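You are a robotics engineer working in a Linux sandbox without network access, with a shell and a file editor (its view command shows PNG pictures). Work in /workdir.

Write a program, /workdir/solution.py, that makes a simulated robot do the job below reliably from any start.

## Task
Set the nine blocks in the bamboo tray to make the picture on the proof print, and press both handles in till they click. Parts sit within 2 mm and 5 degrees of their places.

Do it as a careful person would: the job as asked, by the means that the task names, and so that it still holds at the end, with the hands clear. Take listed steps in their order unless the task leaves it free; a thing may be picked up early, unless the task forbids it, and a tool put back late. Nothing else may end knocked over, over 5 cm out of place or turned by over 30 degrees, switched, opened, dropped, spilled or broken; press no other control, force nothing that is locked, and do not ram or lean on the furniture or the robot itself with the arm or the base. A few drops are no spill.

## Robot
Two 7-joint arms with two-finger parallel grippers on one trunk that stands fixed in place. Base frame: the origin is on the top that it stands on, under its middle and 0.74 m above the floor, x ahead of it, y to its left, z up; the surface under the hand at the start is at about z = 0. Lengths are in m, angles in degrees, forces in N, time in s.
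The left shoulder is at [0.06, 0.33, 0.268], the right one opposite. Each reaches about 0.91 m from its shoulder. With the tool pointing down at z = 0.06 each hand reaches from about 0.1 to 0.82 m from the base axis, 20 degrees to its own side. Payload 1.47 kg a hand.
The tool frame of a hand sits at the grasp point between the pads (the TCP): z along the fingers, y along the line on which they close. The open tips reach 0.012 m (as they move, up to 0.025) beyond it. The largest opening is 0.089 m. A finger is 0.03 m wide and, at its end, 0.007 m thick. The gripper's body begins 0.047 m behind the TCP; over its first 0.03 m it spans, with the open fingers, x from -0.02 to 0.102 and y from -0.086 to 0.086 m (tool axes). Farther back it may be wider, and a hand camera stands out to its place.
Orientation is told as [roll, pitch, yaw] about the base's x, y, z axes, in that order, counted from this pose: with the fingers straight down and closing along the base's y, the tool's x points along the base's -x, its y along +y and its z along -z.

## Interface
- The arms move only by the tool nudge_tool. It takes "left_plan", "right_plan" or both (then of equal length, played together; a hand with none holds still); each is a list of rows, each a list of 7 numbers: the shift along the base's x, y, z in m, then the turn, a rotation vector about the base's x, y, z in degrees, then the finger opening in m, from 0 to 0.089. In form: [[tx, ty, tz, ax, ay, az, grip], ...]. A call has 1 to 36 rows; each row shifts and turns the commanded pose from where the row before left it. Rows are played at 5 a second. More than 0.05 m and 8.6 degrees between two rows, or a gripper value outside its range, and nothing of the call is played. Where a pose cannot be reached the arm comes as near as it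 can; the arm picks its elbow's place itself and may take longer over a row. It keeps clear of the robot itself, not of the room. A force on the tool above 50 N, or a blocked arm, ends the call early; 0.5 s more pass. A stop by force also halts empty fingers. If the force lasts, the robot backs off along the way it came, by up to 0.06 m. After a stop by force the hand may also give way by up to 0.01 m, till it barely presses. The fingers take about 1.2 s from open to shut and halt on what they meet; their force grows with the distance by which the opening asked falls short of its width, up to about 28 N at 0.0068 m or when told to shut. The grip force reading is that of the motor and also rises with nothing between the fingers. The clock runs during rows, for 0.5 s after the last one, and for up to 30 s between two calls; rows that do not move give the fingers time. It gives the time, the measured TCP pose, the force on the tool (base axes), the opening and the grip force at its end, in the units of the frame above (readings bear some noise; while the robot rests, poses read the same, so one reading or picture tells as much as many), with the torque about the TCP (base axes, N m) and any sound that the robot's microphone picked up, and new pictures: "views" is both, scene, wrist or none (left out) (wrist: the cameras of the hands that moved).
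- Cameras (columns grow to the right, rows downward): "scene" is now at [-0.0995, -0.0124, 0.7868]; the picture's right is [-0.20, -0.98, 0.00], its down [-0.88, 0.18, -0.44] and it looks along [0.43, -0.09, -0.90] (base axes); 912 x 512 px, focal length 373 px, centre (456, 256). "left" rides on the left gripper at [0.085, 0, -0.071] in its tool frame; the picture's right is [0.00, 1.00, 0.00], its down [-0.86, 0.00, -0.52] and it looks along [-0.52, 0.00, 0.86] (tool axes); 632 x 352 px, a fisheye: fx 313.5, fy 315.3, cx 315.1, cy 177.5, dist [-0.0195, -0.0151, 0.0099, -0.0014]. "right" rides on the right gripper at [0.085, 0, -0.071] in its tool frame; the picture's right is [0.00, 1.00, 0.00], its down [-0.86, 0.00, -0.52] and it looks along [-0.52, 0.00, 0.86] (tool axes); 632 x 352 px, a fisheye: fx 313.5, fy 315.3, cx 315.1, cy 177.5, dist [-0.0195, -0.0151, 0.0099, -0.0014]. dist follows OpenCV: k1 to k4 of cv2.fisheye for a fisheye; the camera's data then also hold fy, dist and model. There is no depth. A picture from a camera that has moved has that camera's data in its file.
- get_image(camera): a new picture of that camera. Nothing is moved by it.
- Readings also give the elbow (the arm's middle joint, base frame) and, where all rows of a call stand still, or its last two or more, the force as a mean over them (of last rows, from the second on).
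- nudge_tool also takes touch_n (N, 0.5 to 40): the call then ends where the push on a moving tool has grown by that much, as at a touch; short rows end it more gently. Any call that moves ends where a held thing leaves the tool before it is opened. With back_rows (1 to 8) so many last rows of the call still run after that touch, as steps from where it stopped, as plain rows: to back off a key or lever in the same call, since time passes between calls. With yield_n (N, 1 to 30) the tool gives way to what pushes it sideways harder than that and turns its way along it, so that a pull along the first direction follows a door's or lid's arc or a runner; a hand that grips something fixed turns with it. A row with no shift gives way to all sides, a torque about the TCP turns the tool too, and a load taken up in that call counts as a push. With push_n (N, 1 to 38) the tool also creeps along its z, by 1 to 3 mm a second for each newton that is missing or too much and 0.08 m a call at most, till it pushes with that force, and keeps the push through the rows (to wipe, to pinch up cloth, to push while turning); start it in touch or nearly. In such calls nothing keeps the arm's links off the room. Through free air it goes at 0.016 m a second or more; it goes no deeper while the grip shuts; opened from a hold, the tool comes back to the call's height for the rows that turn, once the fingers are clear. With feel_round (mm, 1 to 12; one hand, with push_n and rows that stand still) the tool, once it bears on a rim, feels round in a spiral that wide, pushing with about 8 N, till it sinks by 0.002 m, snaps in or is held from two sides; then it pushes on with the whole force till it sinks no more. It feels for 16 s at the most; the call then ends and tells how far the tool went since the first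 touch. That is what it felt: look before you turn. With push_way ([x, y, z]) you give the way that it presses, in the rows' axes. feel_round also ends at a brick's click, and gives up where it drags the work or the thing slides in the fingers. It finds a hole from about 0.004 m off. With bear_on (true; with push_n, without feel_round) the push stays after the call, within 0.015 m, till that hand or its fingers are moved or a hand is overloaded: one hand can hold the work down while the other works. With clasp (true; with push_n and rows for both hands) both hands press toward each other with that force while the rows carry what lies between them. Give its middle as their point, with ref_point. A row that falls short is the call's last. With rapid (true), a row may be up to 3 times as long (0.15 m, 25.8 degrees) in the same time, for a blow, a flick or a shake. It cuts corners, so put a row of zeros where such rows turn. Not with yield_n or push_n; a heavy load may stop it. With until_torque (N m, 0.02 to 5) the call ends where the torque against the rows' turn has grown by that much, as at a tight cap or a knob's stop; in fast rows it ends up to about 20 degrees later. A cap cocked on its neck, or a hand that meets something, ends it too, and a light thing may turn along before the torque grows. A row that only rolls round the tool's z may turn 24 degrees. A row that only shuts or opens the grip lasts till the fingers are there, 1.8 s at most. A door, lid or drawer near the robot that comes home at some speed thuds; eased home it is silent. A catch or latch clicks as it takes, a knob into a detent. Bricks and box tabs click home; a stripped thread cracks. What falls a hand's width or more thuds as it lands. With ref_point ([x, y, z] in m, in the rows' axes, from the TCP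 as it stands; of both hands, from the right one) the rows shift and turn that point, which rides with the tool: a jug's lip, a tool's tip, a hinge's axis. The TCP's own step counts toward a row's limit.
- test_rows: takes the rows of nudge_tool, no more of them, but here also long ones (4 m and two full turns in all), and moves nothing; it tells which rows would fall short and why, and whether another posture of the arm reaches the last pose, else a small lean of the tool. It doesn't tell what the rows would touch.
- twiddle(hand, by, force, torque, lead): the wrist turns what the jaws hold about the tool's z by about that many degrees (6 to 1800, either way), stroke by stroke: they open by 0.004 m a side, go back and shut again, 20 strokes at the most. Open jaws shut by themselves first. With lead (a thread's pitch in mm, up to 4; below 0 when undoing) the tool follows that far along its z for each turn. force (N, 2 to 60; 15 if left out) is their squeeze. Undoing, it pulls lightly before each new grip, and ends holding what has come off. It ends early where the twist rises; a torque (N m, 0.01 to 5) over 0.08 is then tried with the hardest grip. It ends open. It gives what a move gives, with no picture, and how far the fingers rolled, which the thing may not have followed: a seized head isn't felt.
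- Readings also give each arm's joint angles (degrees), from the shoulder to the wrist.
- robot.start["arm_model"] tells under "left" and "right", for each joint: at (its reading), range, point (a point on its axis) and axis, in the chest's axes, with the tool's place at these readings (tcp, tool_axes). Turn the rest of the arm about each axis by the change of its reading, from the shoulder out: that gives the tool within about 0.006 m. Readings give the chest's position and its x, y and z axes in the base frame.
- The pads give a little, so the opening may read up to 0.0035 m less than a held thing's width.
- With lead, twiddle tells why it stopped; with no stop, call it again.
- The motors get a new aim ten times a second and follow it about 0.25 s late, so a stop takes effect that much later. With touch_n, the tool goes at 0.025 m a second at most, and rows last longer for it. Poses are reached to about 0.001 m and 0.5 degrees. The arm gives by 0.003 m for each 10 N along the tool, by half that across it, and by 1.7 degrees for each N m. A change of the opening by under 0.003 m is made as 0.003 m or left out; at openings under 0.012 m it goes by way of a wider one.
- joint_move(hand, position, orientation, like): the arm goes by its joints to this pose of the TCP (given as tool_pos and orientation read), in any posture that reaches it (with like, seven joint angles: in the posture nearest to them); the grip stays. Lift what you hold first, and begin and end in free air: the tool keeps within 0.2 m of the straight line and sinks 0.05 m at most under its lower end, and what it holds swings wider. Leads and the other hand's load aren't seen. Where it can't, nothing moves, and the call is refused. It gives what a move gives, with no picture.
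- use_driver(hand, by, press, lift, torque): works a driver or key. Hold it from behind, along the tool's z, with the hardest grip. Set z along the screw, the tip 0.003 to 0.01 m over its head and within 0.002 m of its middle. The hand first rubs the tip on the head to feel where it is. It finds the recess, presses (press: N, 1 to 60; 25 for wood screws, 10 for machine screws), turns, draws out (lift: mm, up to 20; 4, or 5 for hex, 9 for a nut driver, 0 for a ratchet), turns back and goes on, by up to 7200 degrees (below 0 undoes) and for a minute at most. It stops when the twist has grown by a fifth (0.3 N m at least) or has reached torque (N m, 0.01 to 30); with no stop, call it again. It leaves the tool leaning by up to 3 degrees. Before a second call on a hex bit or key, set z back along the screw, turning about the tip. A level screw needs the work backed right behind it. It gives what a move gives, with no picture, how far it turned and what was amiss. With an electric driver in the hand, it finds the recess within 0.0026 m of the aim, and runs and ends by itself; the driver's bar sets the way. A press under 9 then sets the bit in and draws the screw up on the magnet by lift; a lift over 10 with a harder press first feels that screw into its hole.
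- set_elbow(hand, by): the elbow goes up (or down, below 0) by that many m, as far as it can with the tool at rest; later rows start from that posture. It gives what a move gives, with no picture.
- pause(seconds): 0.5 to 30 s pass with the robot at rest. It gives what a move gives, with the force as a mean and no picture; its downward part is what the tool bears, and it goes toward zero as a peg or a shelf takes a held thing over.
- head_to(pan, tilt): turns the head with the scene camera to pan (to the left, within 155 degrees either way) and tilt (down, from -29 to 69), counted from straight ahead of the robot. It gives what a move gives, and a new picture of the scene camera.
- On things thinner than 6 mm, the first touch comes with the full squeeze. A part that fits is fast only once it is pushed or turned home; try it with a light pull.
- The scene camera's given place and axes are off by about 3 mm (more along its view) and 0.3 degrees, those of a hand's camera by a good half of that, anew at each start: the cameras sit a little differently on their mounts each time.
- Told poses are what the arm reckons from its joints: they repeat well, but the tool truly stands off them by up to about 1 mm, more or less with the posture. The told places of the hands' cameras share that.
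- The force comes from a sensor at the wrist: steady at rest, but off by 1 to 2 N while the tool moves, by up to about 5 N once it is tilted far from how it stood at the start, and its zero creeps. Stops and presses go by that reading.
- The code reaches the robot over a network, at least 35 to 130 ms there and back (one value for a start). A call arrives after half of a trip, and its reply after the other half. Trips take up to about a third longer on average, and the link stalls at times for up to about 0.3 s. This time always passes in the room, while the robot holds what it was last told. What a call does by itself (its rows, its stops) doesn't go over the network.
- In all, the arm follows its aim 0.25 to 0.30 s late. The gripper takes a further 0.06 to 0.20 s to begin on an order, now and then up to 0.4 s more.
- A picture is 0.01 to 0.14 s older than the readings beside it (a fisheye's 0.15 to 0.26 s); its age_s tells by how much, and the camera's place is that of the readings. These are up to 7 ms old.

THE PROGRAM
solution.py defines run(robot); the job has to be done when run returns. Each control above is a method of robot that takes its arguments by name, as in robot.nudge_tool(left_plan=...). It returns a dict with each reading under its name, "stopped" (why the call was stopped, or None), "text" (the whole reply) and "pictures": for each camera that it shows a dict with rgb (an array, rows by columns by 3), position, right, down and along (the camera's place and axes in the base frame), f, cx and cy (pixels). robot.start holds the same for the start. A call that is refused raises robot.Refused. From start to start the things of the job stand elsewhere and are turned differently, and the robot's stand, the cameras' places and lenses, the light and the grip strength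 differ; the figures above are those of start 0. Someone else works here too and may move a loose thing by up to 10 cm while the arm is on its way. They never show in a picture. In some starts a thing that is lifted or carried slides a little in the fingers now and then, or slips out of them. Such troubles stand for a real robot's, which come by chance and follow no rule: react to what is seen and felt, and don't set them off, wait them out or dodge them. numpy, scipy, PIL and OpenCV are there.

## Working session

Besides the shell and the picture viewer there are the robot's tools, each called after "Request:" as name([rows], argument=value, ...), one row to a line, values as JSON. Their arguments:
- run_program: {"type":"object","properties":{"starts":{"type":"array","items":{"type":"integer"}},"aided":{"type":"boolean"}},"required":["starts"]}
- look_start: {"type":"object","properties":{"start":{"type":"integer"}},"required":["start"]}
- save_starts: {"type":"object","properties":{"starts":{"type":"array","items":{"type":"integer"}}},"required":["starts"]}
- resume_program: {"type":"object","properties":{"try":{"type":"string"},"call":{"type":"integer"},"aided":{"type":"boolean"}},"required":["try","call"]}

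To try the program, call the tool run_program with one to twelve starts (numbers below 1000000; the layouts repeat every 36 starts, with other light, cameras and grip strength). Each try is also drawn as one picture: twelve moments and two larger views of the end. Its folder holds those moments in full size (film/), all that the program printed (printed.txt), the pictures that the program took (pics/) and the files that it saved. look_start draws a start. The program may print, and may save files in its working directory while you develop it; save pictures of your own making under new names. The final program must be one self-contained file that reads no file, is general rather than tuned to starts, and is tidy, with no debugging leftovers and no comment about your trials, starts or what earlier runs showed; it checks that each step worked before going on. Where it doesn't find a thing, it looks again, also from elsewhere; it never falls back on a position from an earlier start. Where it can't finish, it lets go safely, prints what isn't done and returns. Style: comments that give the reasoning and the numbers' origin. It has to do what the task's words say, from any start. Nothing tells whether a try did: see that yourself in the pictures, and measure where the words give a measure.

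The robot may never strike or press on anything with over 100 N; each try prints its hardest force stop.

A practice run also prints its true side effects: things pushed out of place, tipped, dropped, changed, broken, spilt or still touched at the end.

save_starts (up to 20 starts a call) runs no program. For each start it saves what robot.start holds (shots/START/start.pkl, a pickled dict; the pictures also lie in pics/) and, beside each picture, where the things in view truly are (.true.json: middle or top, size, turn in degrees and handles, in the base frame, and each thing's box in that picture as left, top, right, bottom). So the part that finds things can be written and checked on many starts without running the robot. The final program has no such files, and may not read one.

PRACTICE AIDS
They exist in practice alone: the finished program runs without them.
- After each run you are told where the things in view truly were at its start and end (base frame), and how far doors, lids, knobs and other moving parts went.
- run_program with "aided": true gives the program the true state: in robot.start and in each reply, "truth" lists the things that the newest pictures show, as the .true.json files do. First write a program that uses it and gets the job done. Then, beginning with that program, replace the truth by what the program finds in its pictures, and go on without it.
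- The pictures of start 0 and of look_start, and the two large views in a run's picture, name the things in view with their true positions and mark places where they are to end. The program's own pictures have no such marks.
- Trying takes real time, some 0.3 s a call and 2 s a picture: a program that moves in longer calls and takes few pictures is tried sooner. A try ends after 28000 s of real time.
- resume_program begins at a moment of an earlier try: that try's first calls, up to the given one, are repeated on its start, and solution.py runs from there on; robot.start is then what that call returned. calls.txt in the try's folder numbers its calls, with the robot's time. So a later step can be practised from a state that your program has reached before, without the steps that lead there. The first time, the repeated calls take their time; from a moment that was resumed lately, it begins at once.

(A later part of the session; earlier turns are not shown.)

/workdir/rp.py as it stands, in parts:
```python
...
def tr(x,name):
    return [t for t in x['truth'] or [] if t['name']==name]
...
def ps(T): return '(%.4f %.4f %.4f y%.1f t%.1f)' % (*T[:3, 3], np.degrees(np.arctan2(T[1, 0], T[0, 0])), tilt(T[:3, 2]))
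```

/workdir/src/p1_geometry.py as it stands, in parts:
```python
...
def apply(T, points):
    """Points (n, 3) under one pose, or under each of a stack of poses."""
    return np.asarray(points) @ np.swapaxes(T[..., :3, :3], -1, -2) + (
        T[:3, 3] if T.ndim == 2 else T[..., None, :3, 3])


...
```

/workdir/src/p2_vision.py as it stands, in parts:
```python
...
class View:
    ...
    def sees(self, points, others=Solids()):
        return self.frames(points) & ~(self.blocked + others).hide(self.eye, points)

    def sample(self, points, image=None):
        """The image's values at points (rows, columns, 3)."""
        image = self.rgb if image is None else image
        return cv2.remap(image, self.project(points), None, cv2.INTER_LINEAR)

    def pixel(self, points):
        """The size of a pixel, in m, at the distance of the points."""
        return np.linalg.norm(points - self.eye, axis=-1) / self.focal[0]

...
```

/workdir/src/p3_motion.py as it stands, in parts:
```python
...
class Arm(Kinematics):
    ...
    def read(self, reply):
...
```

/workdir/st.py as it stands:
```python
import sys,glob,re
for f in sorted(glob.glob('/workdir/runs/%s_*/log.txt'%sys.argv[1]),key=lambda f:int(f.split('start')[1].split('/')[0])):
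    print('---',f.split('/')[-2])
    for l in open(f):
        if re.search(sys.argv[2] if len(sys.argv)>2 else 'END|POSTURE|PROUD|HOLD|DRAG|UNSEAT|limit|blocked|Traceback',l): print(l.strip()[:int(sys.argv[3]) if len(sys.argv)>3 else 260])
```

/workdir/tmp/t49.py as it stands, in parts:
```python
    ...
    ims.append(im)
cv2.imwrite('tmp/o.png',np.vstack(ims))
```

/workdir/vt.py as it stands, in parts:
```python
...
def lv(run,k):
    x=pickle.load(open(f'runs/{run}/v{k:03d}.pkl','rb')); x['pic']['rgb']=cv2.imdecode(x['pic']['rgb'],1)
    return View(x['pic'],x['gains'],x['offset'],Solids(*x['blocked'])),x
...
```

Request:
run_program(starts=[36,72,52,53,54,55,58,59,60,61,62,63], aided=true)

```text
start 36: the program ran to its end; ended at 963 s after 622 calls; force stops 0; side effects: none; picture: runs/029_start36/film.png
truly, at the start (base frame, m): bamboo tray middle [0.265, -0.05, 0.019], turned -90.0 degrees; blue picture block middle [-0.009, -0.202, 0.006], turned 151.0 degrees; white picture block middle [0.315, 0.131, 0.017], turned -159.0 degrees; yellow picture block middle [0.222, 0.151, 0.017], turned -47.0 degrees; green picture block middle [0.243, -0.212, 0.017], turned 83.0 degrees; red picture block middle [0.418, 0.148, 0.006], turned -171.0 degrees; orange picture block middle [0.145, 0.125, 0.017], turned 13.0 degrees; teal picture block middle [0.297, -0.472, 0.006], turned 91.0 degrees; purple picture block middle [0.206, 0.303, 0.016], turned -63.0 degrees; pink picture block middle [0.291, 0.259, 0.017], turned -5.0 degrees; tray handle middle [0.198, -0.44, 0.013], turned -57.0 degrees; tray handle middle [0.346, -0.308, 0.018], turned 15.0 degrees; proof print middle [0.556, 0.012, 0.133], turned -90.0 degrees; picture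 work board middle [0.26, -0.05, 0.011], turned -90.0 degrees; white printed t-shirt middle [0.186, 0.616, 0.024], its own corners (two of the hem, then the upper outer ends) [[0.179, 0.645, 0.001], [0.167, 0.623, 0.001], [0.209, 0.566, 0.001], [0.105, 0.632, 0.007]], the middle of its top edge [0.247, 0.616, 0.01], 23% lying open
truly, at the end (base frame, m): bamboo tray middle [0.265, -0.05, 0.019], turned -90.0 degrees; blue picture block middle [0.325, 0.01, 0.029], turned -90.0 degrees; white picture block middle [0.326, -0.051, 0.029], turned -90.0 degrees; yellow picture block middle [0.325, -0.11, 0.029], turned -90.0 degrees; green picture block middle [0.265, 0.011, 0.029], turned -90.0 degrees; red picture block middle [0.265, -0.05, 0.029], turned -89.0 degrees; orange picture block middle [0.265, -0.11, 0.029], turned -90.0 degrees; teal picture block middle [0.204, 0.009, 0.029], turned -90.0 degrees; purple picture block middle [0.205, -0.05, 0.029], turned -90.0 degrees; pink picture block middle [0.205, -0.11, 0.029], turned -90.0 degrees; tray handle middle [0.265, -0.158, 0.041], turned 90.0 degrees; tray handle middle [0.265, 0.058, 0.041], turned 90.0 degrees
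Done: the nine blocks make the picture, and both handles have clicked home.

start 72: the program ran to its end; ended at 904 s after 613 calls; force stops 0; side effects: none; picture: runs/029_start72/film.png
truly, at the start (base frame, m): bamboo tray middle [0.265, -0.05, 0.019], turned -90.0 degrees; blue picture block middle [-0.009, -0.202, 0.006], turned 151.0 degrees; white picture block middle [0.315, 0.131, 0.017], turned -159.0 degrees; yellow picture block middle [0.222, 0.151, 0.017], turned -47.0 degrees; green picture block middle [0.243, -0.212, 0.017], turned 83.0 degrees; red picture block middle [0.418, 0.148, 0.006], turned -171.0 degrees; orange picture block middle [0.145, 0.125, 0.017], turned 13.0 degrees; teal picture block middle [0.297, -0.472, 0.006], turned 91.0 degrees; purple picture block middle [0.206, 0.303, 0.016], turned -63.0 degrees; pink picture block middle [0.291, 0.259, 0.017], turned -5.0 degrees; tray handle middle [0.198, -0.44, 0.013], turned -57.0 degrees; tray handle middle [0.346, -0.308, 0.018], turned 15.0 degrees; proof print middle [0.556, 0.012, 0.133], turned -90.0 degrees; picture work board middle [0.26, -0.05, 0.011], turned -90.0 degrees; white printed t-shirt middle [0.186, 0.616, 0.024], its own corners (two of the hem, then the upper outer ends) [[0.179, 0.645, 0.001], [0.167, 0.623, 0.001], [0.209, 0.566, 0.001], [0.105, 0.632, 0.007]], the middle of its top edge [0.247, 0.616, 0.01], 23% lying open
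truly, at the end (base frame, m): bamboo tray middle [0.265, -0.05, 0.019], turned -90.0 degrees; blue picture block middle [0.325, 0.01, 0.029], turned -90.0 degrees; white picture block middle [0.325, -0.05, 0.029], turned -89.0 degrees; yellow picture block middle [0.325, -0.11, 0.029], turned -90.0 degrees; green picture block middle [0.265, 0.01, 0.029], turned -90.0 degrees; red picture block middle [0.265, -0.05, 0.029], turned -90.0 degrees; orange picture block middle [0.266, -0.11, 0.029], turned -90.0 degrees; teal picture block middle [0.205, 0.011, 0.029], turned -90.0 degrees; purple picture block middle [0.205, -0.049, 0.029], turned -90.0 degrees; pink picture block middle [0.205, -0.11, 0.029], turned -90.0 degrees; tray handle middle [0.265, -0.158, 0.041], turned -90.0 degrees; tray handle middle [0.265, 0.058, 0.041], turned 90.0 degrees
Done: the nine blocks make the picture, and both handles have clicked home.

start 52: the program ran to its end; ended at 902 s after 592 calls; force stops 0; side effects: none; picture: runs/029_start52/film.png
truly, at the start (base frame, m): bamboo tray middle [0.34, -0.042, 0.019], turned -17.0 degrees; blue picture block middle [0.376, -0.445, 0.006], turned -131.0 degrees; white picture block middle [0.313, 0.232, 0.017], turned 4.0 degrees; yellow picture block middle [0.393, 0.285, 0.017], turned 84.0 degrees; green picture block middle [0.463, -0.319, 0.012], turned -41.0 degrees; red picture block middle [0.243, 0.133, 0.017], turned 171.0 degrees; orange picture block middle [0.458, 0.147, 0.011], turned 3.0 degrees; teal picture block middle [0.166, -0.239, 0.013], turned 30.0 degrees; purple picture block middle [0.449, 0.216, 0.013], turned -10.0 degrees; pink picture block middle [0.096, 0.135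, 0.006], turned -160.0 degrees; tray handle middle [0.232, -0.274, 0.018], turned -61.0 degrees; tray handle middle [0.229, -0.432, 0.013], turned -90.0 degrees; picture work board middle [0.31, -0.05, 0.011], turned -90.0 degrees; proof print middle [0.616, -0.002, 0.133], turned -88.0 degrees
truly, at the end (base frame, m): bamboo tray middle [0.34, -0.042, 0.019], turned -17.0 degrees; blue picture block middle [0.3, 0.032, 0.029], turned -17.0 degrees; white picture block middle [0.357, 0.015, 0.029], turned -16.0 degrees; yellow picture block middle [0.415, -0.002, 0.029], turned -16.0 degrees; green picture block middle [0.283, -0.025, 0.029], turned -17.0 degrees; red picture block middle [0.34, -0.042, 0.029], turned -17.0 degrees; orange picture block middle [0.398, -0.059, 0.029], turned -17.0 degrees; teal picture block middle [0.265, -0.083, 0.029], turned -17.0 degrees; purple picture block middle [0.323, -0.1, 0.029], turned -17.0 degrees; pink picture block middle [0.381, -0.117, 0.029], turned -17.0 degrees; tray handle middle [0.444, -0.073, 0.041], turned 164.0 degrees; tray handle middle [0.237, -0.011, 0.041], turned 163.0 degrees
Done: the nine blocks make the picture, and both handles have clicked home.

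start 53: the program ran to its end; ended at 927 s after 597 calls; force stops 0; side effects: none; picture: runs/029_start53/film.png
truly, at the start (base frame, m): bamboo tray middle [0.261, 0.021, 0.019], turned 89.0 degrees; blue picture block middle [0.203, -0.253, 0.017], turned -66.0 degrees; white picture block middle [0.202, 0.329, 0.017], turned -42.0 degrees; yellow picture block middle [0.529, 0.213, 0.006], turned 110.0 degrees; green picture block middle [0.173, -0.174, 0.014], turned 129.0 degrees; red picture block middle [0.452, 0.384, 0.006], turned -155.0 degrees; orange picture block middle [0.445, 0.145, 0.014], turned 10.0 degrees; teal picture block middle [0.446, -0.178, 0.014], turned -122.0 degrees; purple picture block middle [0.315, 0.302, 0.017], turned 77.0 degrees; pink picture block middle [0.053, 0.158, 0.006], turned -108.0 degrees; tray handle middle [0.317, -0.181, 0.018], turned -23.0 degrees; tray handle middle [0.239, -0.354, 0.016], turned -57.0 degrees; picture work board middle [0.31, 0.0, 0.011], turned -90.0 degrees; proof print middle [0.611, -0.007, 0.133], turned -91.0 degrees; white printed t-shirt middle [0.236, 0.666, 0.024], its own corners (two of the hem, then the upper outer ends) [[0.229, 0.695, 0.001], [0.217, 0.673, 0.001], [0.259, 0.616, 0.001], [0.155, 0.682, 0.007]], the middle of its top edge [0.297, 0.666, 0.01], 23% lying open
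truly, at the end (base frame, m): bamboo tray middle [0.261, 0.021, 0.019], turned 89.0 degrees; blue picture block middle [0.322, 0.08, 0.029], turned -92.0 degrees; white picture block middle [0.32, 0.019, 0.029], turned -91.0 degrees; yellow picture block middle [0.32, -0.04, 0.029], turned -92.0 degrees; green picture block middle [0.262, 0.081, 0.029], turned -91.0 degrees; red picture block middle [0.261, 0.021, 0.029], turned -91.0 degrees; orange picture block middle [0.26, -0.039, 0.029], turned -92.0 degrees; teal picture block middle [0.202, 0.082, 0.029], turned -91.0 degrees; purple picture block middle [0.202, 0.023, 0.029], turned -91.0 degrees; pink picture block middle [0.2, -0.038, 0.029], turned -91.0 degrees; tray handle middle [0.259, -0.087, 0.041], turned -91.0 degrees; tray handle middle [0.263, 0.129, 0.041], turned -91.0 degrees
Done: the nine blocks make the picture, and both handles have clicked home.

start 54: the program ran to its end; ended at 977 s after 622 calls; force stops 0; side effects: none; picture: runs/029_start54/film.png
truly, at the start (base frame, m): bamboo tray middle [0.328, -0.098, 0.019], turned -90.0 degrees; blue picture block middle [0.454, -0.365, 0.015], turned -43.0 degrees; white picture block middle [0.311, 0.235, 0.017], turned -179.0 degrees; yellow picture block middle [0.42, 0.142, 0.017], turned 54.0 degrees; green picture block middle [0.326, -0.262, 0.017], turned 91.0 degrees; red picture block middle [0.145, 0.105, 0.006], turned 108.0 degrees; orange picture block middle [0.175, -0.219, 0.012], turned 38.0 degrees; teal picture block middle [0.432, -0.492, 0.006], turned -16.0 degrees; purple picture block middle [0.394, 0.235, 0.017], turned -81.0 degrees; pink picture block middle [0.178, 0.204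, 0.013], turned 127.0 degrees; tray handle middle [0.239, -0.447, 0.018], turned -108.0 degrees; tray handle middle [0.488, -0.259, 0.007], turned -153.0 degrees; proof print middle [0.613, -0.099, 0.133], turned -90.0 degrees; picture work board middle [0.323, -0.098, 0.011], turned -90.0 degrees
truly, at the end (base frame, m): bamboo tray middle [0.328, -0.098, 0.019], turned -90.0 degrees; blue picture block middle [0.388, -0.039, 0.029], turned -90.0 degrees; white picture block middle [0.389, -0.098, 0.029], turned -91.0 degrees; yellow picture block middle [0.388, -0.159, 0.029], turned -90.0 degrees; green picture block middle [0.329, -0.039, 0.029], turned -90.0 degrees; red picture block middle [0.328, -0.098, 0.029], turned -90.0 degrees; orange picture block middle [0.328, -0.158, 0.029], turned -90.0 degrees; teal picture block middle [0.269, -0.038, 0.029], turned -90.0 degrees; purple picture block middle [0.269, -0.097, 0.029], turned -90.0 degrees; pink picture block middle [0.267, -0.159, 0.029], turned -90.0 degrees; tray handle middle [0.328, -0.206, 0.041], turned 90.0 degrees; tray handle middle [0.329, 0.01, 0.041], turned -90.0 degrees; white printed t-shirt middle [0.236, 0.566, 0.024], its own corners (two of the hem, then the upper outer ends) [[0.229, 0.595, 0.001], [0.217, 0.573, 0.001], [0.259, 0.516, 0.001], [0.155, 0.582, 0.007]], the middle of its top edge [0.297, 0.566, 0.01], 23% lying open
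Done: the nine blocks make the picture, and both handles have clicked home.

start 55: the program ran to its end; ended at 924 s after 620 calls; force stops 0; side effects: none; picture: runs/029_start55/film.png
truly, at the start (base frame, m): bamboo tray middle [0.264, -0.056, 0.018], turned -178.0 degrees; blue picture block middle [0.471, -0.264, 0.006], turned -177.0 degrees; white picture block middle [0.331, 0.314, 0.014], turned -39.0 degrees; yellow picture block middle [0.225, 0.149, 0.017], turned -64.0 degrees; green picture block middle [0.193, -0.291, 0.017], turned -164.0 degrees; red picture block middle [0.15, 0.238, 0.012], turned -128.0 degrees; orange picture block middle [0.504, 0.131, 0.006], turned 59.0 degrees; teal picture block middle [0.387, -0.23, 0.017], turned -92.0 degrees; purple picture block middle [0.339, 0.196, 0.017], turned -98.0 degrees; pink picture block middle [0.488, 0.283, 0.006], turned 121.0 degrees; tray handle middle [0.277, -0.428, 0.015], turned -56.0 degrees; tray handle middle [0.295, -0.238, 0.018], turned -55.0 degrees; picture work board middle [0.304, -0.046, 0.011], turned -89.0 degrees; proof print middle [0.619, -0.072, 0.133], turned -88.0 degrees; white printed t-shirt middle [0.236, 0.616, 0.024], its own corners (two of the hem, then the upper outer ends) [[0.229, 0.645, 0.001], [0.217, 0.623, 0.001], [0.259, 0.566, 0.001], [0.155, 0.632, 0.007]], the middle of its top edge [0.297, 0.616, 0.01], 23% lying open
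truly, at the end (base frame, m): bamboo tray middle [0.264, -0.056, 0.018], turned -178.0 degrees; blue picture block middle [0.325, -0.114, 0.029], turned -178.0 degrees; white picture block middle [0.265, -0.116, 0.028], turned -178.0 degrees; yellow picture block middle [0.205, -0.118, 0.027], turned -178.0 degrees; green picture block middle [0.324, -0.054, 0.029], turned -178.0 degrees; red picture block middle [0.263, -0.056, 0.028], turned -178.0 degrees; orange picture block middle [0.203, -0.059, 0.027], turned -178.0 degrees; teal picture block middle [0.321, 0.006, 0.029], turned -178.0 degrees; purple picture block middle [0.261, 0.004, 0.028], turned -178.0 degrees; pink picture block middle [0.201, 0.001, 0.027], turned -178.0 degrees; tray handle middle [0.371, -0.052, 0.041], turned -178.0 degrees; tray handle middle [0.155, -0.06, 0.039], turned -178.0 degrees
Done: the nine blocks make the picture, and both handles have clicked home.

start 58: the program ran to its end; ended at 1137 s after 743 calls; force stops 0; side effects: none; picture: runs/029_start58/film.png
truly, at the start (base frame, m): bamboo tray middle [0.315, -0.1, 0.019], turned -90.0 degrees; blue picture block middle [0.127, -0.196, 0.006], turned -97.0 degrees; white picture block middle [0.19, 0.162, 0.017], turned -98.0 degrees; yellow picture block middle [0.448, 0.093, 0.014], turned -162.0 degrees; green picture block middle [0.49, -0.46, 0.006], turned 39.0 degrees; red picture block middle [0.264, 0.162, 0.017], turned 126.0 degrees; orange picture block middle [0.32, 0.315, 0.006], turned -163.0 degrees; teal picture block middle [0.477, -0.296, 0.006], turned 81.0 degrees; purple picture block middle [0.558, 0.115, 0.006], turned -97.0 degrees; pink picture block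 middle [0.362, 0.14, 0.017], turned 148.0 degrees; tray handle middle [0.208, -0.391, 0.018], turned -149.0 degrees; tray handle middle [0.404, -0.355, 0.018], turned 169.0 degrees; proof print middle [0.618, -0.093, 0.133], turned -92.0 degrees; picture work board middle [0.31, -0.1, 0.011], turned -90.0 degrees; white printed t-shirt middle [0.236, 0.566, 0.024], its own corners (two of the hem, then the upper outer ends) [[0.229, 0.595, 0.001], [0.217, 0.573, 0.001], [0.259, 0.516, 0.001], [0.155, 0.582, 0.007]], the middle of its top edge [0.297, 0.566, 0.01], 23% lying open
truly, at the end (base frame, m): bamboo tray middle [0.315, -0.1, 0.019], turned -90.0 degrees; blue picture block middle [0.375, -0.041, 0.029], turned -90.0 degrees; white picture block middle [0.375, -0.1, 0.029], turned -90.0 degrees; yellow picture block middle [0.375, -0.161, 0.029], turned -90.0 degrees; green picture block middle [0.315, -0.04, 0.029], turned -90.0 degrees; red picture block middle [0.315, -0.101, 0.029], turned -90.0 degrees; orange picture block middle [0.316, -0.161, 0.029], turned -90.0 degrees; teal picture block middle [0.256, -0.041, 0.029], turned -90.0 degrees; purple picture block middle [0.256, -0.101, 0.029], turned -90.0 degrees; pink picture block middle [0.256, -0.161, 0.029], turned -90.0 degrees; tray handle middle [0.315, -0.208, 0.041], turned 90.0 degrees; tray handle middle [0.315, 0.008, 0.041], turned -90.0 degrees; white printed t-shirt middle [0.236, 0.566, 0.024], its own corners (two of the hem, then the upper outer ends) [[0.229, 0.595, 0.001], [0.217, 0.573, 0.001], [0.259, 0.516, 0.001], [0.155, 0.582, 0.007]], the middle of its top edge [0.297, 0.566, 0.01], 23% lying open
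Done: the nine blocks make the picture, and both handles have clicked home.

start 59: the program ran to its end; ended at 967 s after 656 calls; force stops 0; side effects: none; picture: runs/029_start59/film.png
truly, at the start (base frame, m): bamboo tray middle [0.315, -0.1, 0.019], turned -90.0 degrees; blue picture block middle [0.198, -0.412, 0.017], turned 46.0 degrees; white picture block middle [0.241, 0.288, 0.006], turned -124.0 degrees; yellow picture block middle [0.569, 0.215, 0.006], turned -150.0 degrees; green picture block middle [0.335, -0.285, 0.017], turned 23.0 degrees; red picture block middle [0.412, 0.144, 0.017], turned 2.0 degrees; orange picture block middle [0.312, 0.155, 0.017], turned 130.0 degrees; teal picture block middle [0.343, -0.478, 0.011], turned -108.0 degrees; purple picture block middle [0.56, 0.115, 0.006], turned -83.0 degrees; pink picture block middle [0.146, 0.08, 0.006], turned -50.0 degrees; tray handle middle [0.136, -0.217, 0.013], turned 164.0 degrees; tray handle middle [0.399, -0.426, 0.018], turned -81.0 degrees; picture work board middle [0.31, -0.1, 0.011], turned -90.0 degrees; proof print middle [0.597, -0.162, 0.133], turned -78.0 degrees; white printed t-shirt middle [0.236, 0.566, 0.024], its own corners (two of the hem, then the upper outer ends) [[0.229, 0.595, 0.001], [0.217, 0.573, 0.001], [0.259, 0.516, 0.001], [0.155, 0.582, 0.007]], the middle of its top edge [0.297, 0.566, 0.01], 23% lying open
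truly, at the end (base frame, m): bamboo tray middle [0.315, -0.1, 0.019], turned -90.0 degrees; blue picture block middle [0.375, -0.04, 0.029], turned -90.0 degrees; white picture block middle [0.376, -0.1, 0.029], turned -90.0 degrees; yellow picture block middle [0.376, -0.16, 0.029], turned -90.0 degrees; green picture block middle [0.315, -0.04, 0.029], turned -89.0 degrees; red picture block middle [0.315, -0.099, 0.029], turned -90.0 degrees; orange picture block middle [0.316, -0.16, 0.029], turned -90.0 degrees; teal picture block middle [0.255, -0.04, 0.029], turned -90.0 degrees; purple picture block middle [0.255, -0.101, 0.029], turned -90.0 degrees; pink picture block middle [0.255, -0.16, 0.029], turned -90.0 degrees; tray handle middle [0.315, -0.208, 0.041], turned 90.0 degrees; tray handle middle [0.315, 0.008, 0.041], turned 90.0 degrees; white printed t-shirt middle [0.236, 0.566, 0.024], its own corners (two of the hem, then the upper outer ends) [[0.229, 0.595, 0.001], [0.217, 0.573, 0.001], [0.259, 0.516, 0.001], [0.155, 0.582, 0.007]], the middle of its top edge [0.297, 0.566, 0.01], 23% lying open
Done: the nine blocks make the picture, and both handles have clicked home.

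start 60: the program ran to its end; ended at 976 s after 622 calls; force stops 0; side effects: none; picture: runs/029_start60/film.png
truly, at the start (base frame, m): bamboo tray middle [0.343, -0.001, 0.019], turned 167.0 degrees; blue picture block middle [0.173, -0.276, 0.013], turned 6.0 degrees; white picture block middle [0.234, 0.17, 0.017], turned 120.0 degrees; yellow picture block middle [0.295, 0.353, 0.016], turned 38.0 degrees; green picture block middle [0.344, -0.163, 0.017], turned 91.0 degrees; red picture block middle [0.417, 0.252, 0.017], turned -173.0 degrees; orange picture block middle [0.581, 0.27, 0.006], turned 169.0 degrees; teal picture block middle [0.284, -0.374, 0.012], turned -141.0 degrees; purple picture block middle [0.46, 0.17, 0.006], turned 1.0 degrees; pink picture block middle [0.216, 0.259, 0.017], turned 14.0 degrees; tray handle middle [0.145, -0.17, 0.007], turned 167.0 degrees; tray handle middle [0.476, -0.217, 0.013], turned 0.0 degrees; proof print middle [0.62, 0.031, 0.133], turned -87.0 degrees; white printed t-shirt middle [0.236, 0.665, 0.024], its own corners (two of the hem, then the upper outer ends) [[0.229, 0.695, 0.001], [0.217, 0.673, 0.001], [0.26, 0.616, 0.001], [0.156, 0.681, 0.007]], the middle of its top edge [0.297, 0.666, 0.01], 23% lying open; picture work board middle [0.31, 0.0, 0.011], turned -90.0 degrees
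truly, at the end (base frame, m): bamboo tray middle [0.343, -0.001, 0.019], turned 167.0 degrees; blue picture block middle [0.299, 0.071, 0.029], turned -13.0 degrees; white picture block middle [0.357, 0.057, 0.029], turned -13.0 degrees; yellow picture block middle [0.415, 0.044, 0.029], turned -13.0 degrees; green picture block middle [0.284, 0.013, 0.029], turned -13.0 degrees; red picture block middle [0.343, -0.001, 0.029], turned -13.0 degrees; orange picture block middle [0.402, -0.014, 0.029], turned -13.0 degrees; teal picture block middle [0.272, -0.046, 0.029], turned -13.0 degrees; purple picture block middle [0.329, -0.06, 0.029], turned -13.0 degrees; pink picture block middle [0.388, -0.074, 0.029], turned -14.0 degrees; tray handle middle [0.448, -0.026, 0.041], turned 167.0 degrees; tray handle middle [0.238, 0.024, 0.041], turned 167.0 degrees
Done: the nine blocks make the picture, and both handles have clicked home.

start 61: the program ran to its end; ended at 1033 s after 671 calls; force stops 0; side effects: none; picture: runs/029_start61/film.png
truly, at the start (base frame, m): bamboo tray middle [0.284, -0.116, 0.018], turned -3.0 degrees; blue picture block middle [0.46, -0.249, 0.013], turned -6.0 degrees; white picture block middle [0.457, -0.027, 0.016], turned -109.0 degrees; yellow picture block middle [0.432, 0.106, 0.017], turned -33.0 degrees; green picture block middle [0.199, -0.267, 0.017], turned -140.0 degrees; red picture block middle [0.189, 0.158, 0.013], turned 59.0 degrees; orange picture block middle [0.211, 0.074, 0.017], turned 3.0 degrees; teal picture block middle [0.231, -0.409, 0.017], turned 113.0 degrees; purple picture block middle [0.207, 0.274, 0.006], turned 180.0 degrees; pink picture block middle [0.39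, 0.229, 0.016], turned -53.0 degrees; tray handle middle [0.264, -0.283, 0.018], turned 175.0 degrees; tray handle middle [0.309, -0.515, 0.007], turned 90.0 degrees; picture work board middle [0.326, -0.123, 0.011], turned -92.0 degrees; proof print middle [0.604, -0.057, 0.133], turned -87.0 degrees
truly, at the end (base frame, m): bamboo tray middle [0.284, -0.116, 0.018], turned -3.0 degrees; blue picture block middle [0.227, -0.054, 0.027], turned -4.0 degrees; white picture block middle [0.287, -0.056, 0.028], turned -3.0 degrees; yellow picture block middle [0.347, -0.06, 0.029], turned -3.0 degrees; green picture block middle [0.224, -0.113, 0.027], turned -3.0 degrees; red picture block middle [0.284, -0.117, 0.028], turned -3.0 degrees; orange picture block middle [0.344, -0.12, 0.029], turned -3.0 degrees; teal picture block middle [0.221, -0.174, 0.027], turned -3.0 degrees; purple picture block middle [0.28, -0.176, 0.028], turned -3.0 degrees; pink picture block middle [0.341, -0.18, 0.029], turned -3.0 degrees; tray handle middle [0.392, -0.122, 0.041], turned 177.0 degrees; tray handle middle [0.176, -0.111, 0.039], turned 177.0 degrees; white printed t-shirt middle [0.236, 0.565, 0.024], its own corners (two of the hem, then the upper outer ends) [[0.229, 0.595, 0.001], [0.217, 0.573, 0.001], [0.26, 0.516, 0.001], [0.156, 0.581, 0.007]], the middle of its top edge [0.297, 0.566, 0.01], 23% lying open
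Done: the nine blocks make the picture, and both handles have clicked home.

start 62: the program ran to its end; ended at 927 s after 638 calls; force stops 0; side effects: none; picture: runs/029_start62/film.png
truly, at the start (base frame, m): bamboo tray middle [0.352, -0.137, 0.019], turned 4.0 degrees; blue picture block middle [0.218, -0.443, 0.017], turned -148.0 degrees; white picture block middle [0.255, 0.136, 0.017], turned -46.0 degrees; yellow picture block middle [0.457, 0.024, 0.017], turned 132.0 degrees; green picture block middle [0.31, -0.585, 0.006], turned 55.0 degrees; red picture block middle [0.282, 0.029, 0.017], turned -11.0 degrees; orange picture block middle [0.419, 0.189, 0.014], turned 27.0 degrees; teal picture block middle [0.328, -0.332, 0.017], turned -5.0 degrees; purple picture block middle [0.405, 0.112, 0.017], turned 173.0 degrees; pink picture block middle [0.148, 0.039, 0.006], turned -49.0 degrees; tray handle middle [0.421, -0.351, 0.018], turned 127.0 degrees; tray handle middle [0.227, -0.332, 0.018], turned 179.0 degrees; picture work board middle [0.333, -0.173, 0.011], turned -90.0 degrees; proof print middle [0.597, -0.191, 0.133], turned -91.0 degrees; white printed t-shirt middle [0.236, 0.465, 0.024], its own corners (two of the hem, then the upper outer ends) [[0.229, 0.495, 0.001], [0.217, 0.473, 0.001], [0.26, 0.416, 0.001], [0.156, 0.481, 0.007]], the middle of its top edge [0.297, 0.466, 0.01], 23% lying open
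truly, at the end (base frame, m): bamboo tray middle [0.352, -0.137, 0.019], turned 4.0 degrees; blue picture block middle [0.415, -0.192, 0.029], turned -175.0 degrees; white picture block middle [0.356, -0.197, 0.029], turned -176.0 degrees; yellow picture block middle [0.296, -0.201, 0.029], turned -176.0 degrees; green picture block middle [0.411, -0.133, 0.029], turned -175.0 degrees; red picture block middle [0.352, -0.137, 0.029], turned -176.0 degrees; orange picture block middle [0.292, -0.141, 0.029], turned -175.0 degrees; teal picture block middle [0.407, -0.073, 0.029], turned -175.0 degrees; purple picture block middle [0.347, -0.077, 0.029], turned -176.0 degrees; pink picture block middle [0.287, -0.081, 0.029], turned -175.0 degrees; tray handle middle [0.244, -0.145, 0.041], turned -176.0 degrees; tray handle middle [0.459, -0.129, 0.041], turned 4.0 degrees; white printed t-shirt middle [0.236, 0.465, 0.024], its own corners (two of the hem, then the upper outer ends) [[0.229, 0.495, 0.001], [0.217, 0.473, 0.001], [0.26, 0.416, 0.001], [0.156, 0.481, 0.007]], the middle of its top edge [0.297, 0.466, 0.01], 23% lying open; picture work board middle [0.333, -0.173, 0.011], turned -90.0 degrees
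Done: the nine blocks make the picture, and both handles have clicked home.

start 63: the program ran to its end; ended at 946 s after 626 calls; force stops 0; side effects: none; picture: runs/029_start63/film.png
truly, at the start (base frame, m): bamboo tray middle [0.273, -0.09, 0.019], turned -88.0 degrees; blue picture block middle [0.473, -0.297, 0.006], turned 20.0 degrees; white picture block middle [0.121, 0.16, 0.013], turned 68.0 degrees; yellow picture block middle [0.155, 0.067, 0.017], turned -93.0 degrees; green picture block middle [0.174, -0.383, 0.017], turned 119.0 degrees; red picture block middle [0.343, 0.248, 0.017], turned 11.0 degrees; orange picture block middle [0.495, 0.152, 0.006], turned 80.0 degrees; teal picture block middle [0.373, -0.346, 0.017], turned -69.0 degrees; purple picture block middle [0.309, 0.172, 0.017], turned 47.0 degrees; pink picture block middle [0.265, 0.094, 0.017], turned 5.0 degrees; tray handle middle [0.308, -0.26, 0.018], turned 102.0 degrees; tray handle middle [0.285, -0.515, 0.007], turned 121.0 degrees; proof print middle [0.606, -0.083, 0.133], turned -93.0 degrees; picture work board middle [0.268, -0.091, 0.011], turned -88.0 degrees
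truly, at the end (base frame, m): bamboo tray middle [0.273, -0.09, 0.019], turned -88.0 degrees; blue picture block middle [0.331, -0.029, 0.029], turned -88.0 degrees; white picture block middle [0.332, -0.089, 0.029], turned -89.0 degrees; yellow picture block middle [0.334, -0.149, 0.029], turned -89.0 degrees; green picture block middle [0.271, -0.031, 0.029], turned -88.0 degrees; red picture block middle [0.273, -0.09, 0.029], turned -88.0 degrees; orange picture block middle [0.275, -0.151, 0.029], turned -88.0 degrees; teal picture block middle [0.211, -0.033, 0.029], turned -88.0 degrees; purple picture block middle [0.213, -0.092, 0.029], turned -88.0 degrees; pink picture block middle [0.215, -0.152, 0.029], turned -89.0 degrees; tray handle middle [0.276, -0.198, 0.041], turned 91.0 degrees; tray handle middle [0.27, 0.018, 0.041], turned 91.0 degrees; white printed t-shirt middle [0.236, 0.565, 0.024], its own corners (two of the hem, then the upper outer ends) [[0.229, 0.595, 0.001], [0.217, 0.573, 0.001], [0.26, 0.516, 0.001], [0.156, 0.581, 0.007]], the middle of its top edge [0.297, 0.566, 0.01], 23% lying open
Done: the nine blocks make the picture, and both handles have clicked home.
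```

View /workdir/runs/029_start53/film.png

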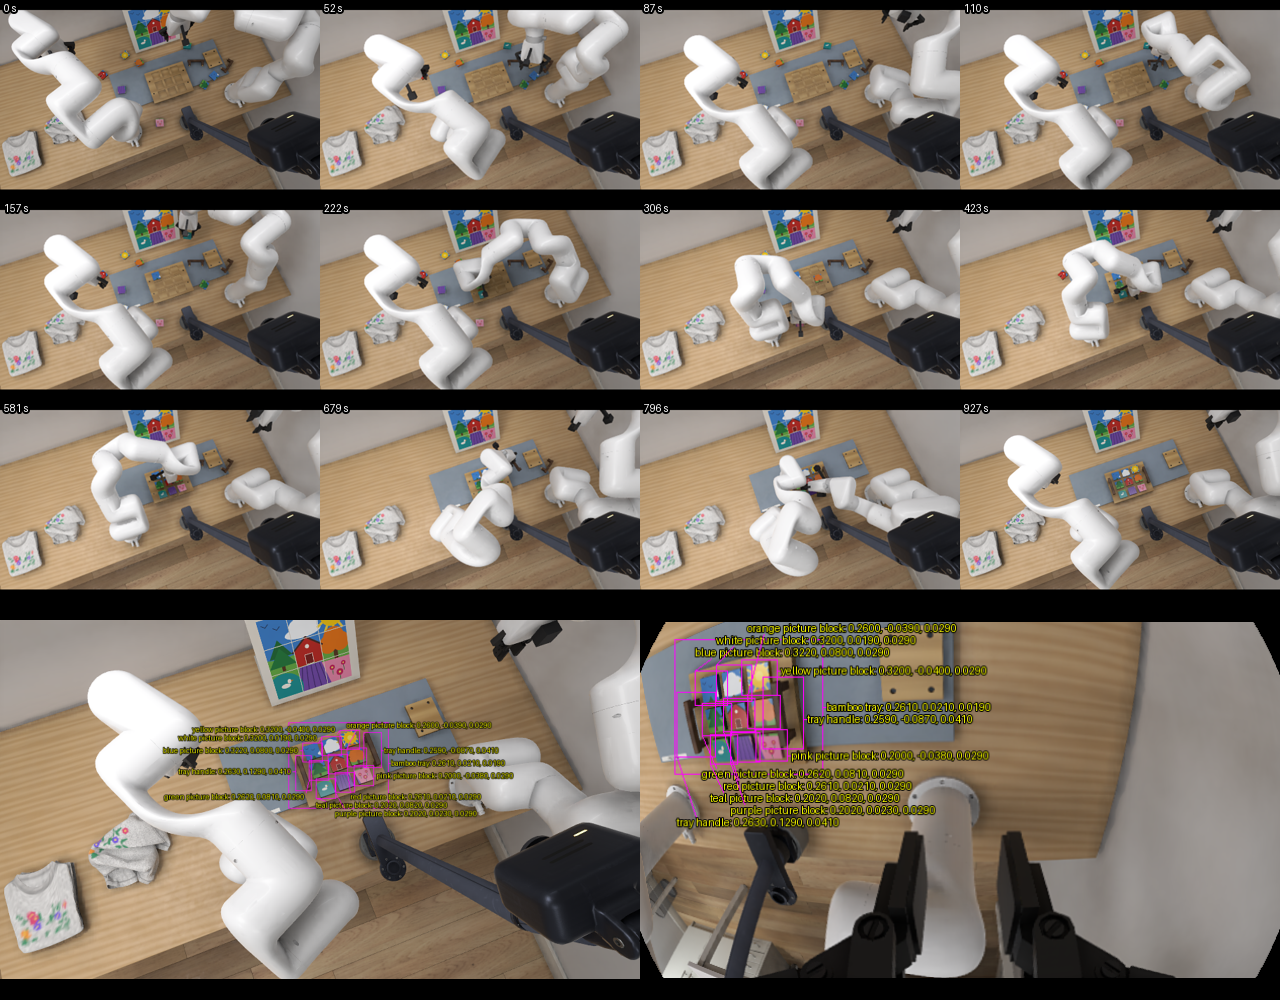

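```bash
cd /workdir; ls runs/029_start53 runs/029_start53/film | head -30 | grep -v pkl; python3 st.py 029 'END|TROUBLE|POSTURE|REFUSED' 200 | cut -c1-260 | head -80
```

```text
runs/029_start53:
calls.txt
film
film.png
log.txt
pics
printed.txt
solution.py
--- 029_start36
709.0   REFUSED 470 right it found no way there; from [34.2, -50.4, 51.7, 164.0, 74.7, 41.9, 74.6] like [ 16. -50.  78. 168. 132.  22. -14.]
709.0   TROUBLE joint_move was refused: it found no way there; nothing moved
716.3   TROUBLE the right arm did not come out as planned
963.3 END views 76 real 1399 {'joint_move was refused: it fou': 1, 'right arm did not come out as ': 1}
--- 029_start52
901.6 END views 69 real 1343 {}
--- 029_start53
926.8 END views 71 real 1318 {}
--- 029_start54
92.7   TROUBLE the block that lies face down is nowhere to be seen
721.4   REFUSED 468 right it found no way there; from [-1.7, -28.7, 20.3, 167.9, 58.3, 19.0, -50.0] like [ 16. -35.  50. 170. 131.  21. -46.]
721.4   TROUBLE joint_move was refused: it found no way there; nothing moved
976.8 END views 78 real 1376 {'block that lies face down is n': 1, 'joint_move was refused: it fou': 1}
--- 029_start55
459.3   TROUBLE the right arm has no posture for it
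624.2   REFUSED 437 right it found no way there; from [-74.3, -14.4, 76.3, 143.1, -134.5, -46.8, -0.8] like [ -68.    0.   70.  147. -128.  -42.   64.]
624.2   TROUBLE joint_move was refused: it found no way there; nothing moved
630.8   REFUSED 439 right it found no way there; from [-89.0, -18.4, 86.6, 149.6, -111.8, -56.9, 49.2] like [ -62.   16.   64.  150. -122.  -37.  130.]
630.8   TROUBLE joint_move was refused: it found no way there; nothing moved
637.4   TROUBLE the right arm did not come out as planned
923.6 END views 73 real 1319 {'right arm has no posture for i': 1, 'joint_move was refused: it fou': 2, 'right arm did not come out as ': 1}
--- 029_start58
101.9   TROUBLE the block in row 2, column 1 slipped out of the fingers
345.9   TROUBLE the block in row 2, column 3 slipped out of the fingers
395.6   TROUBLE the block in row 2, column 1 slipped out of the fingers
511.5   TROUBLE the block in row 2, column 2 slipped out of the fingers
886.2   TROUBLE no clear way for the right arm
1136.5 END views 94 real 1560 {'block slipped out of fingers': 4, 'no clear way for right arm': 1}
--- 029_start59
347.0   TROUBLE the block in row 2, column 2 slipped out of the fingers
705.4   REFUSED 495 right it found no way there; from [38.3, -43.8, 35.1, 165.4, 76.1, 40.4, 58.1] like [ 26. -36.  44. 171. 133.  17. -46.]
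705.4   TROUBLE joint_move was refused: it found no way there; nothing moved
752.8   TROUBLE the left arm has no posture for it
966.8 END views 78 real 1342 {'block slipped out of fingers': 1, 'joint_move was refused: it fou': 1, 'left arm has no posture for it': 1}
--- 029_start60
753.5   TROUBLE the left arm has no posture for it
975.7 END views 75 real 1396 {'left arm has no posture for it': 1}
--- 029_start61
404.1   TROUBLE the block in row 1, column 3 does not go in
1033.3 END views 80 real 1441 {'block does not go in': 1}
--- 029_start62
926.8 END views 77 real 1336 {}
--- 029_start63
682.7   REFUSED 462 right it found no way there; from [39.3, -50.2, 45.8, 167.4, 74.7, 41.2, 72.1] like [ 28. -48.  64. 175. 130.  19. -18.]
682.7   TROUBLE joint_move was refused: it found no way there; nothing moved
689.1   TROUBLE the right arm did not come out as planned
689.1   REFUSED 464 right it found no way there; from [41.8, -34.7, 43.3, 169.2, 133.0, 9.5, -27.1] like [ 30. -43.  59. 174. 133.  15. -26.]
689.1   TROUBLE joint_move was refused: it found no way there; nothing moved
946.2 END views 78 real 1353 {'joint_move was refused: it fou': 2, 'right arm did not come out as ': 1}
--- 029_start72
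13.8   POSTURE 4 right from [28.3, 1.5, 5.9, 90.3, -0.1, 88.2, -145.9] like [  13.   -1.   41.  104.  -22.   81. -136.] got [38.0, -0.6, 15.7, 104.3, -22.7, 81.0, -135.8] 1.6s
663.2   REFUSED 458 right it found no way there; from [34.5, -50.6, 51.9, 164.2, 75.4, 41.7, 74.4] like [ 16. -50.  78. 168. 132.  22. -14.]
663.2   TROUBLE joint_move was refused: it found no way there; nothing moved
800.8   POSTURE 559 left from [-42.4, -44.5, 98.8, 108.4, -122.3, -55.1, -90.3] like [-39. -47.  56. 117. -56.  24. -12.] got [-16.8, -28.5, 50.2, 114.8, -81.0, 43.9, -1.3] 2.7s
903.8 END views 76 real 1298 {'joint_move was refused: it fou': 1}
```

```bash
cd /workdir && cat > tmp/t51.py <<'EOF'
import sys; sys.path.insert(0,'.')
from rp import *
ims=[]
for run in ('029_start36','029_start53','029_start62','029_start61'):
    best=None
    for k in range(4,14):
        v,x=lv(run,k)
        if 'tray' not in x['things'] or x['things']['tray'][0] is None: continue
        if any(t[3] is not None for t in x['things'].values()): continue
        T=x['things']['tray'][0]
        P=apply(T,np.dstack([*np.meshgrid(np.linspace(-.135,.135,540),np.linspace(.11,-.11,440)),np.zeros((440,540))]))
        s=v.sees(P[::20,::20].reshape(-1,3)).mean()-100*v.pixel(T[:3,3])
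        if best is None or s>best[0]: best=(s,v.sample(P),tr(x,'bamboo tray'),T)
    im=np.uint8(np.clip(best[1][...,::-1]*1.2,0,255)).copy()
    cv2.putText(im,run+' true yaw %s mine %s'%([t['yaw'] for t in best[2]],ps(best[3]).split()[3]),(5,14),0,.45,(0,255,255),1); ims.append(im)
cv2.imwrite('tmp/o.png',np.vstack([np.hstack(ims[:2]),np.hstack(ims[2:])]))
EOF
OMP_NUM_THREADS=1 python3 tmp/t51.py
```

```text
(no output)
```

View /workdir/tmp/o.png

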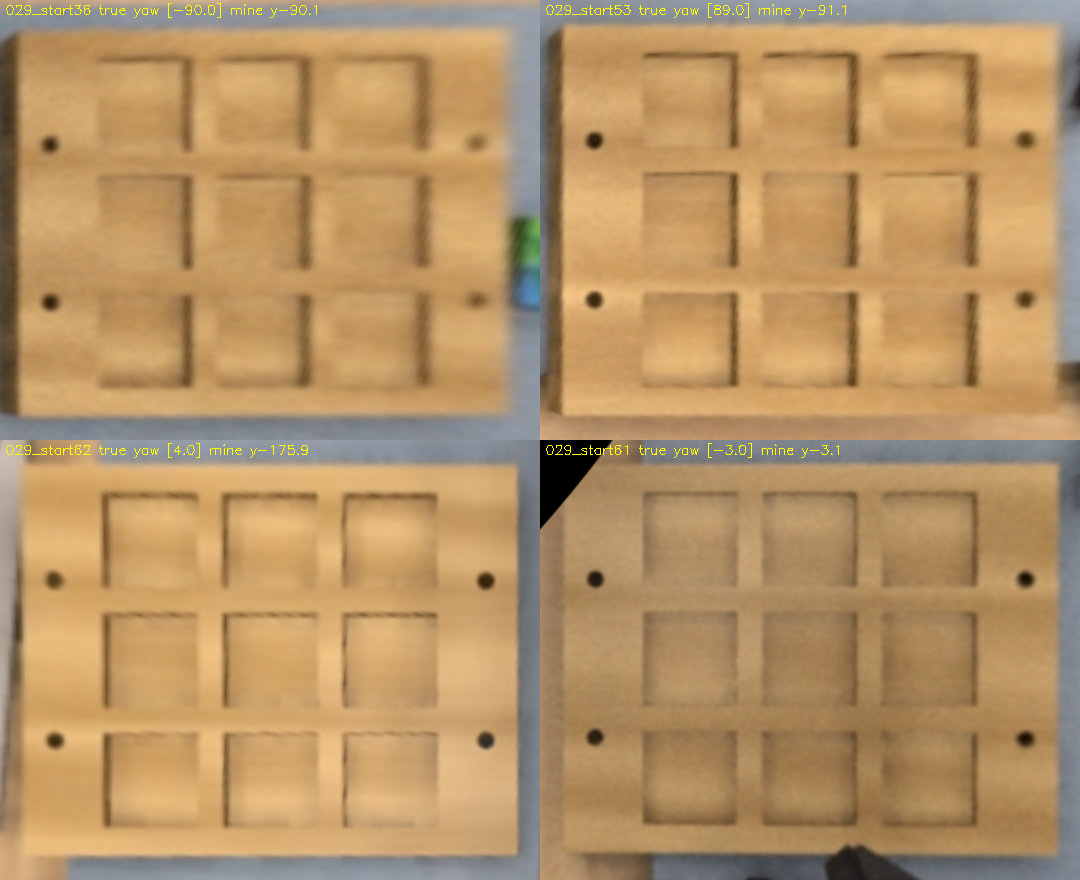

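```bash
cd /workdir && cp -r src src_ctx10a && echo 'python3 build.py solution.py src/p1_geometry.py src/p2_vision.py src/p3_motion.py src/p4_scene.py src/p5_task.py && python3 -c "import ast;ast.parse(open(\"solution.py\").read())"' > final.sh && sh final.sh && wc solution.py && grep -n "open(\|truth\|pickle\|import " solution.py; md5sum solution.py
```

```text
  2336  15400 121537 solution.py
15:import collections
16:import contextlib
17:import copy
18:import functools
19:import itertools
20:import re
22:import cv2
23:import numpy as np
24:from scipy.sparse.csgraph import dijkstra
25:from scipy.spatial.distance import cdist
26:from scipy.spatial.transform import Rotation
43124024c0f70f8409b7c856bb533ad2  solution.py
```

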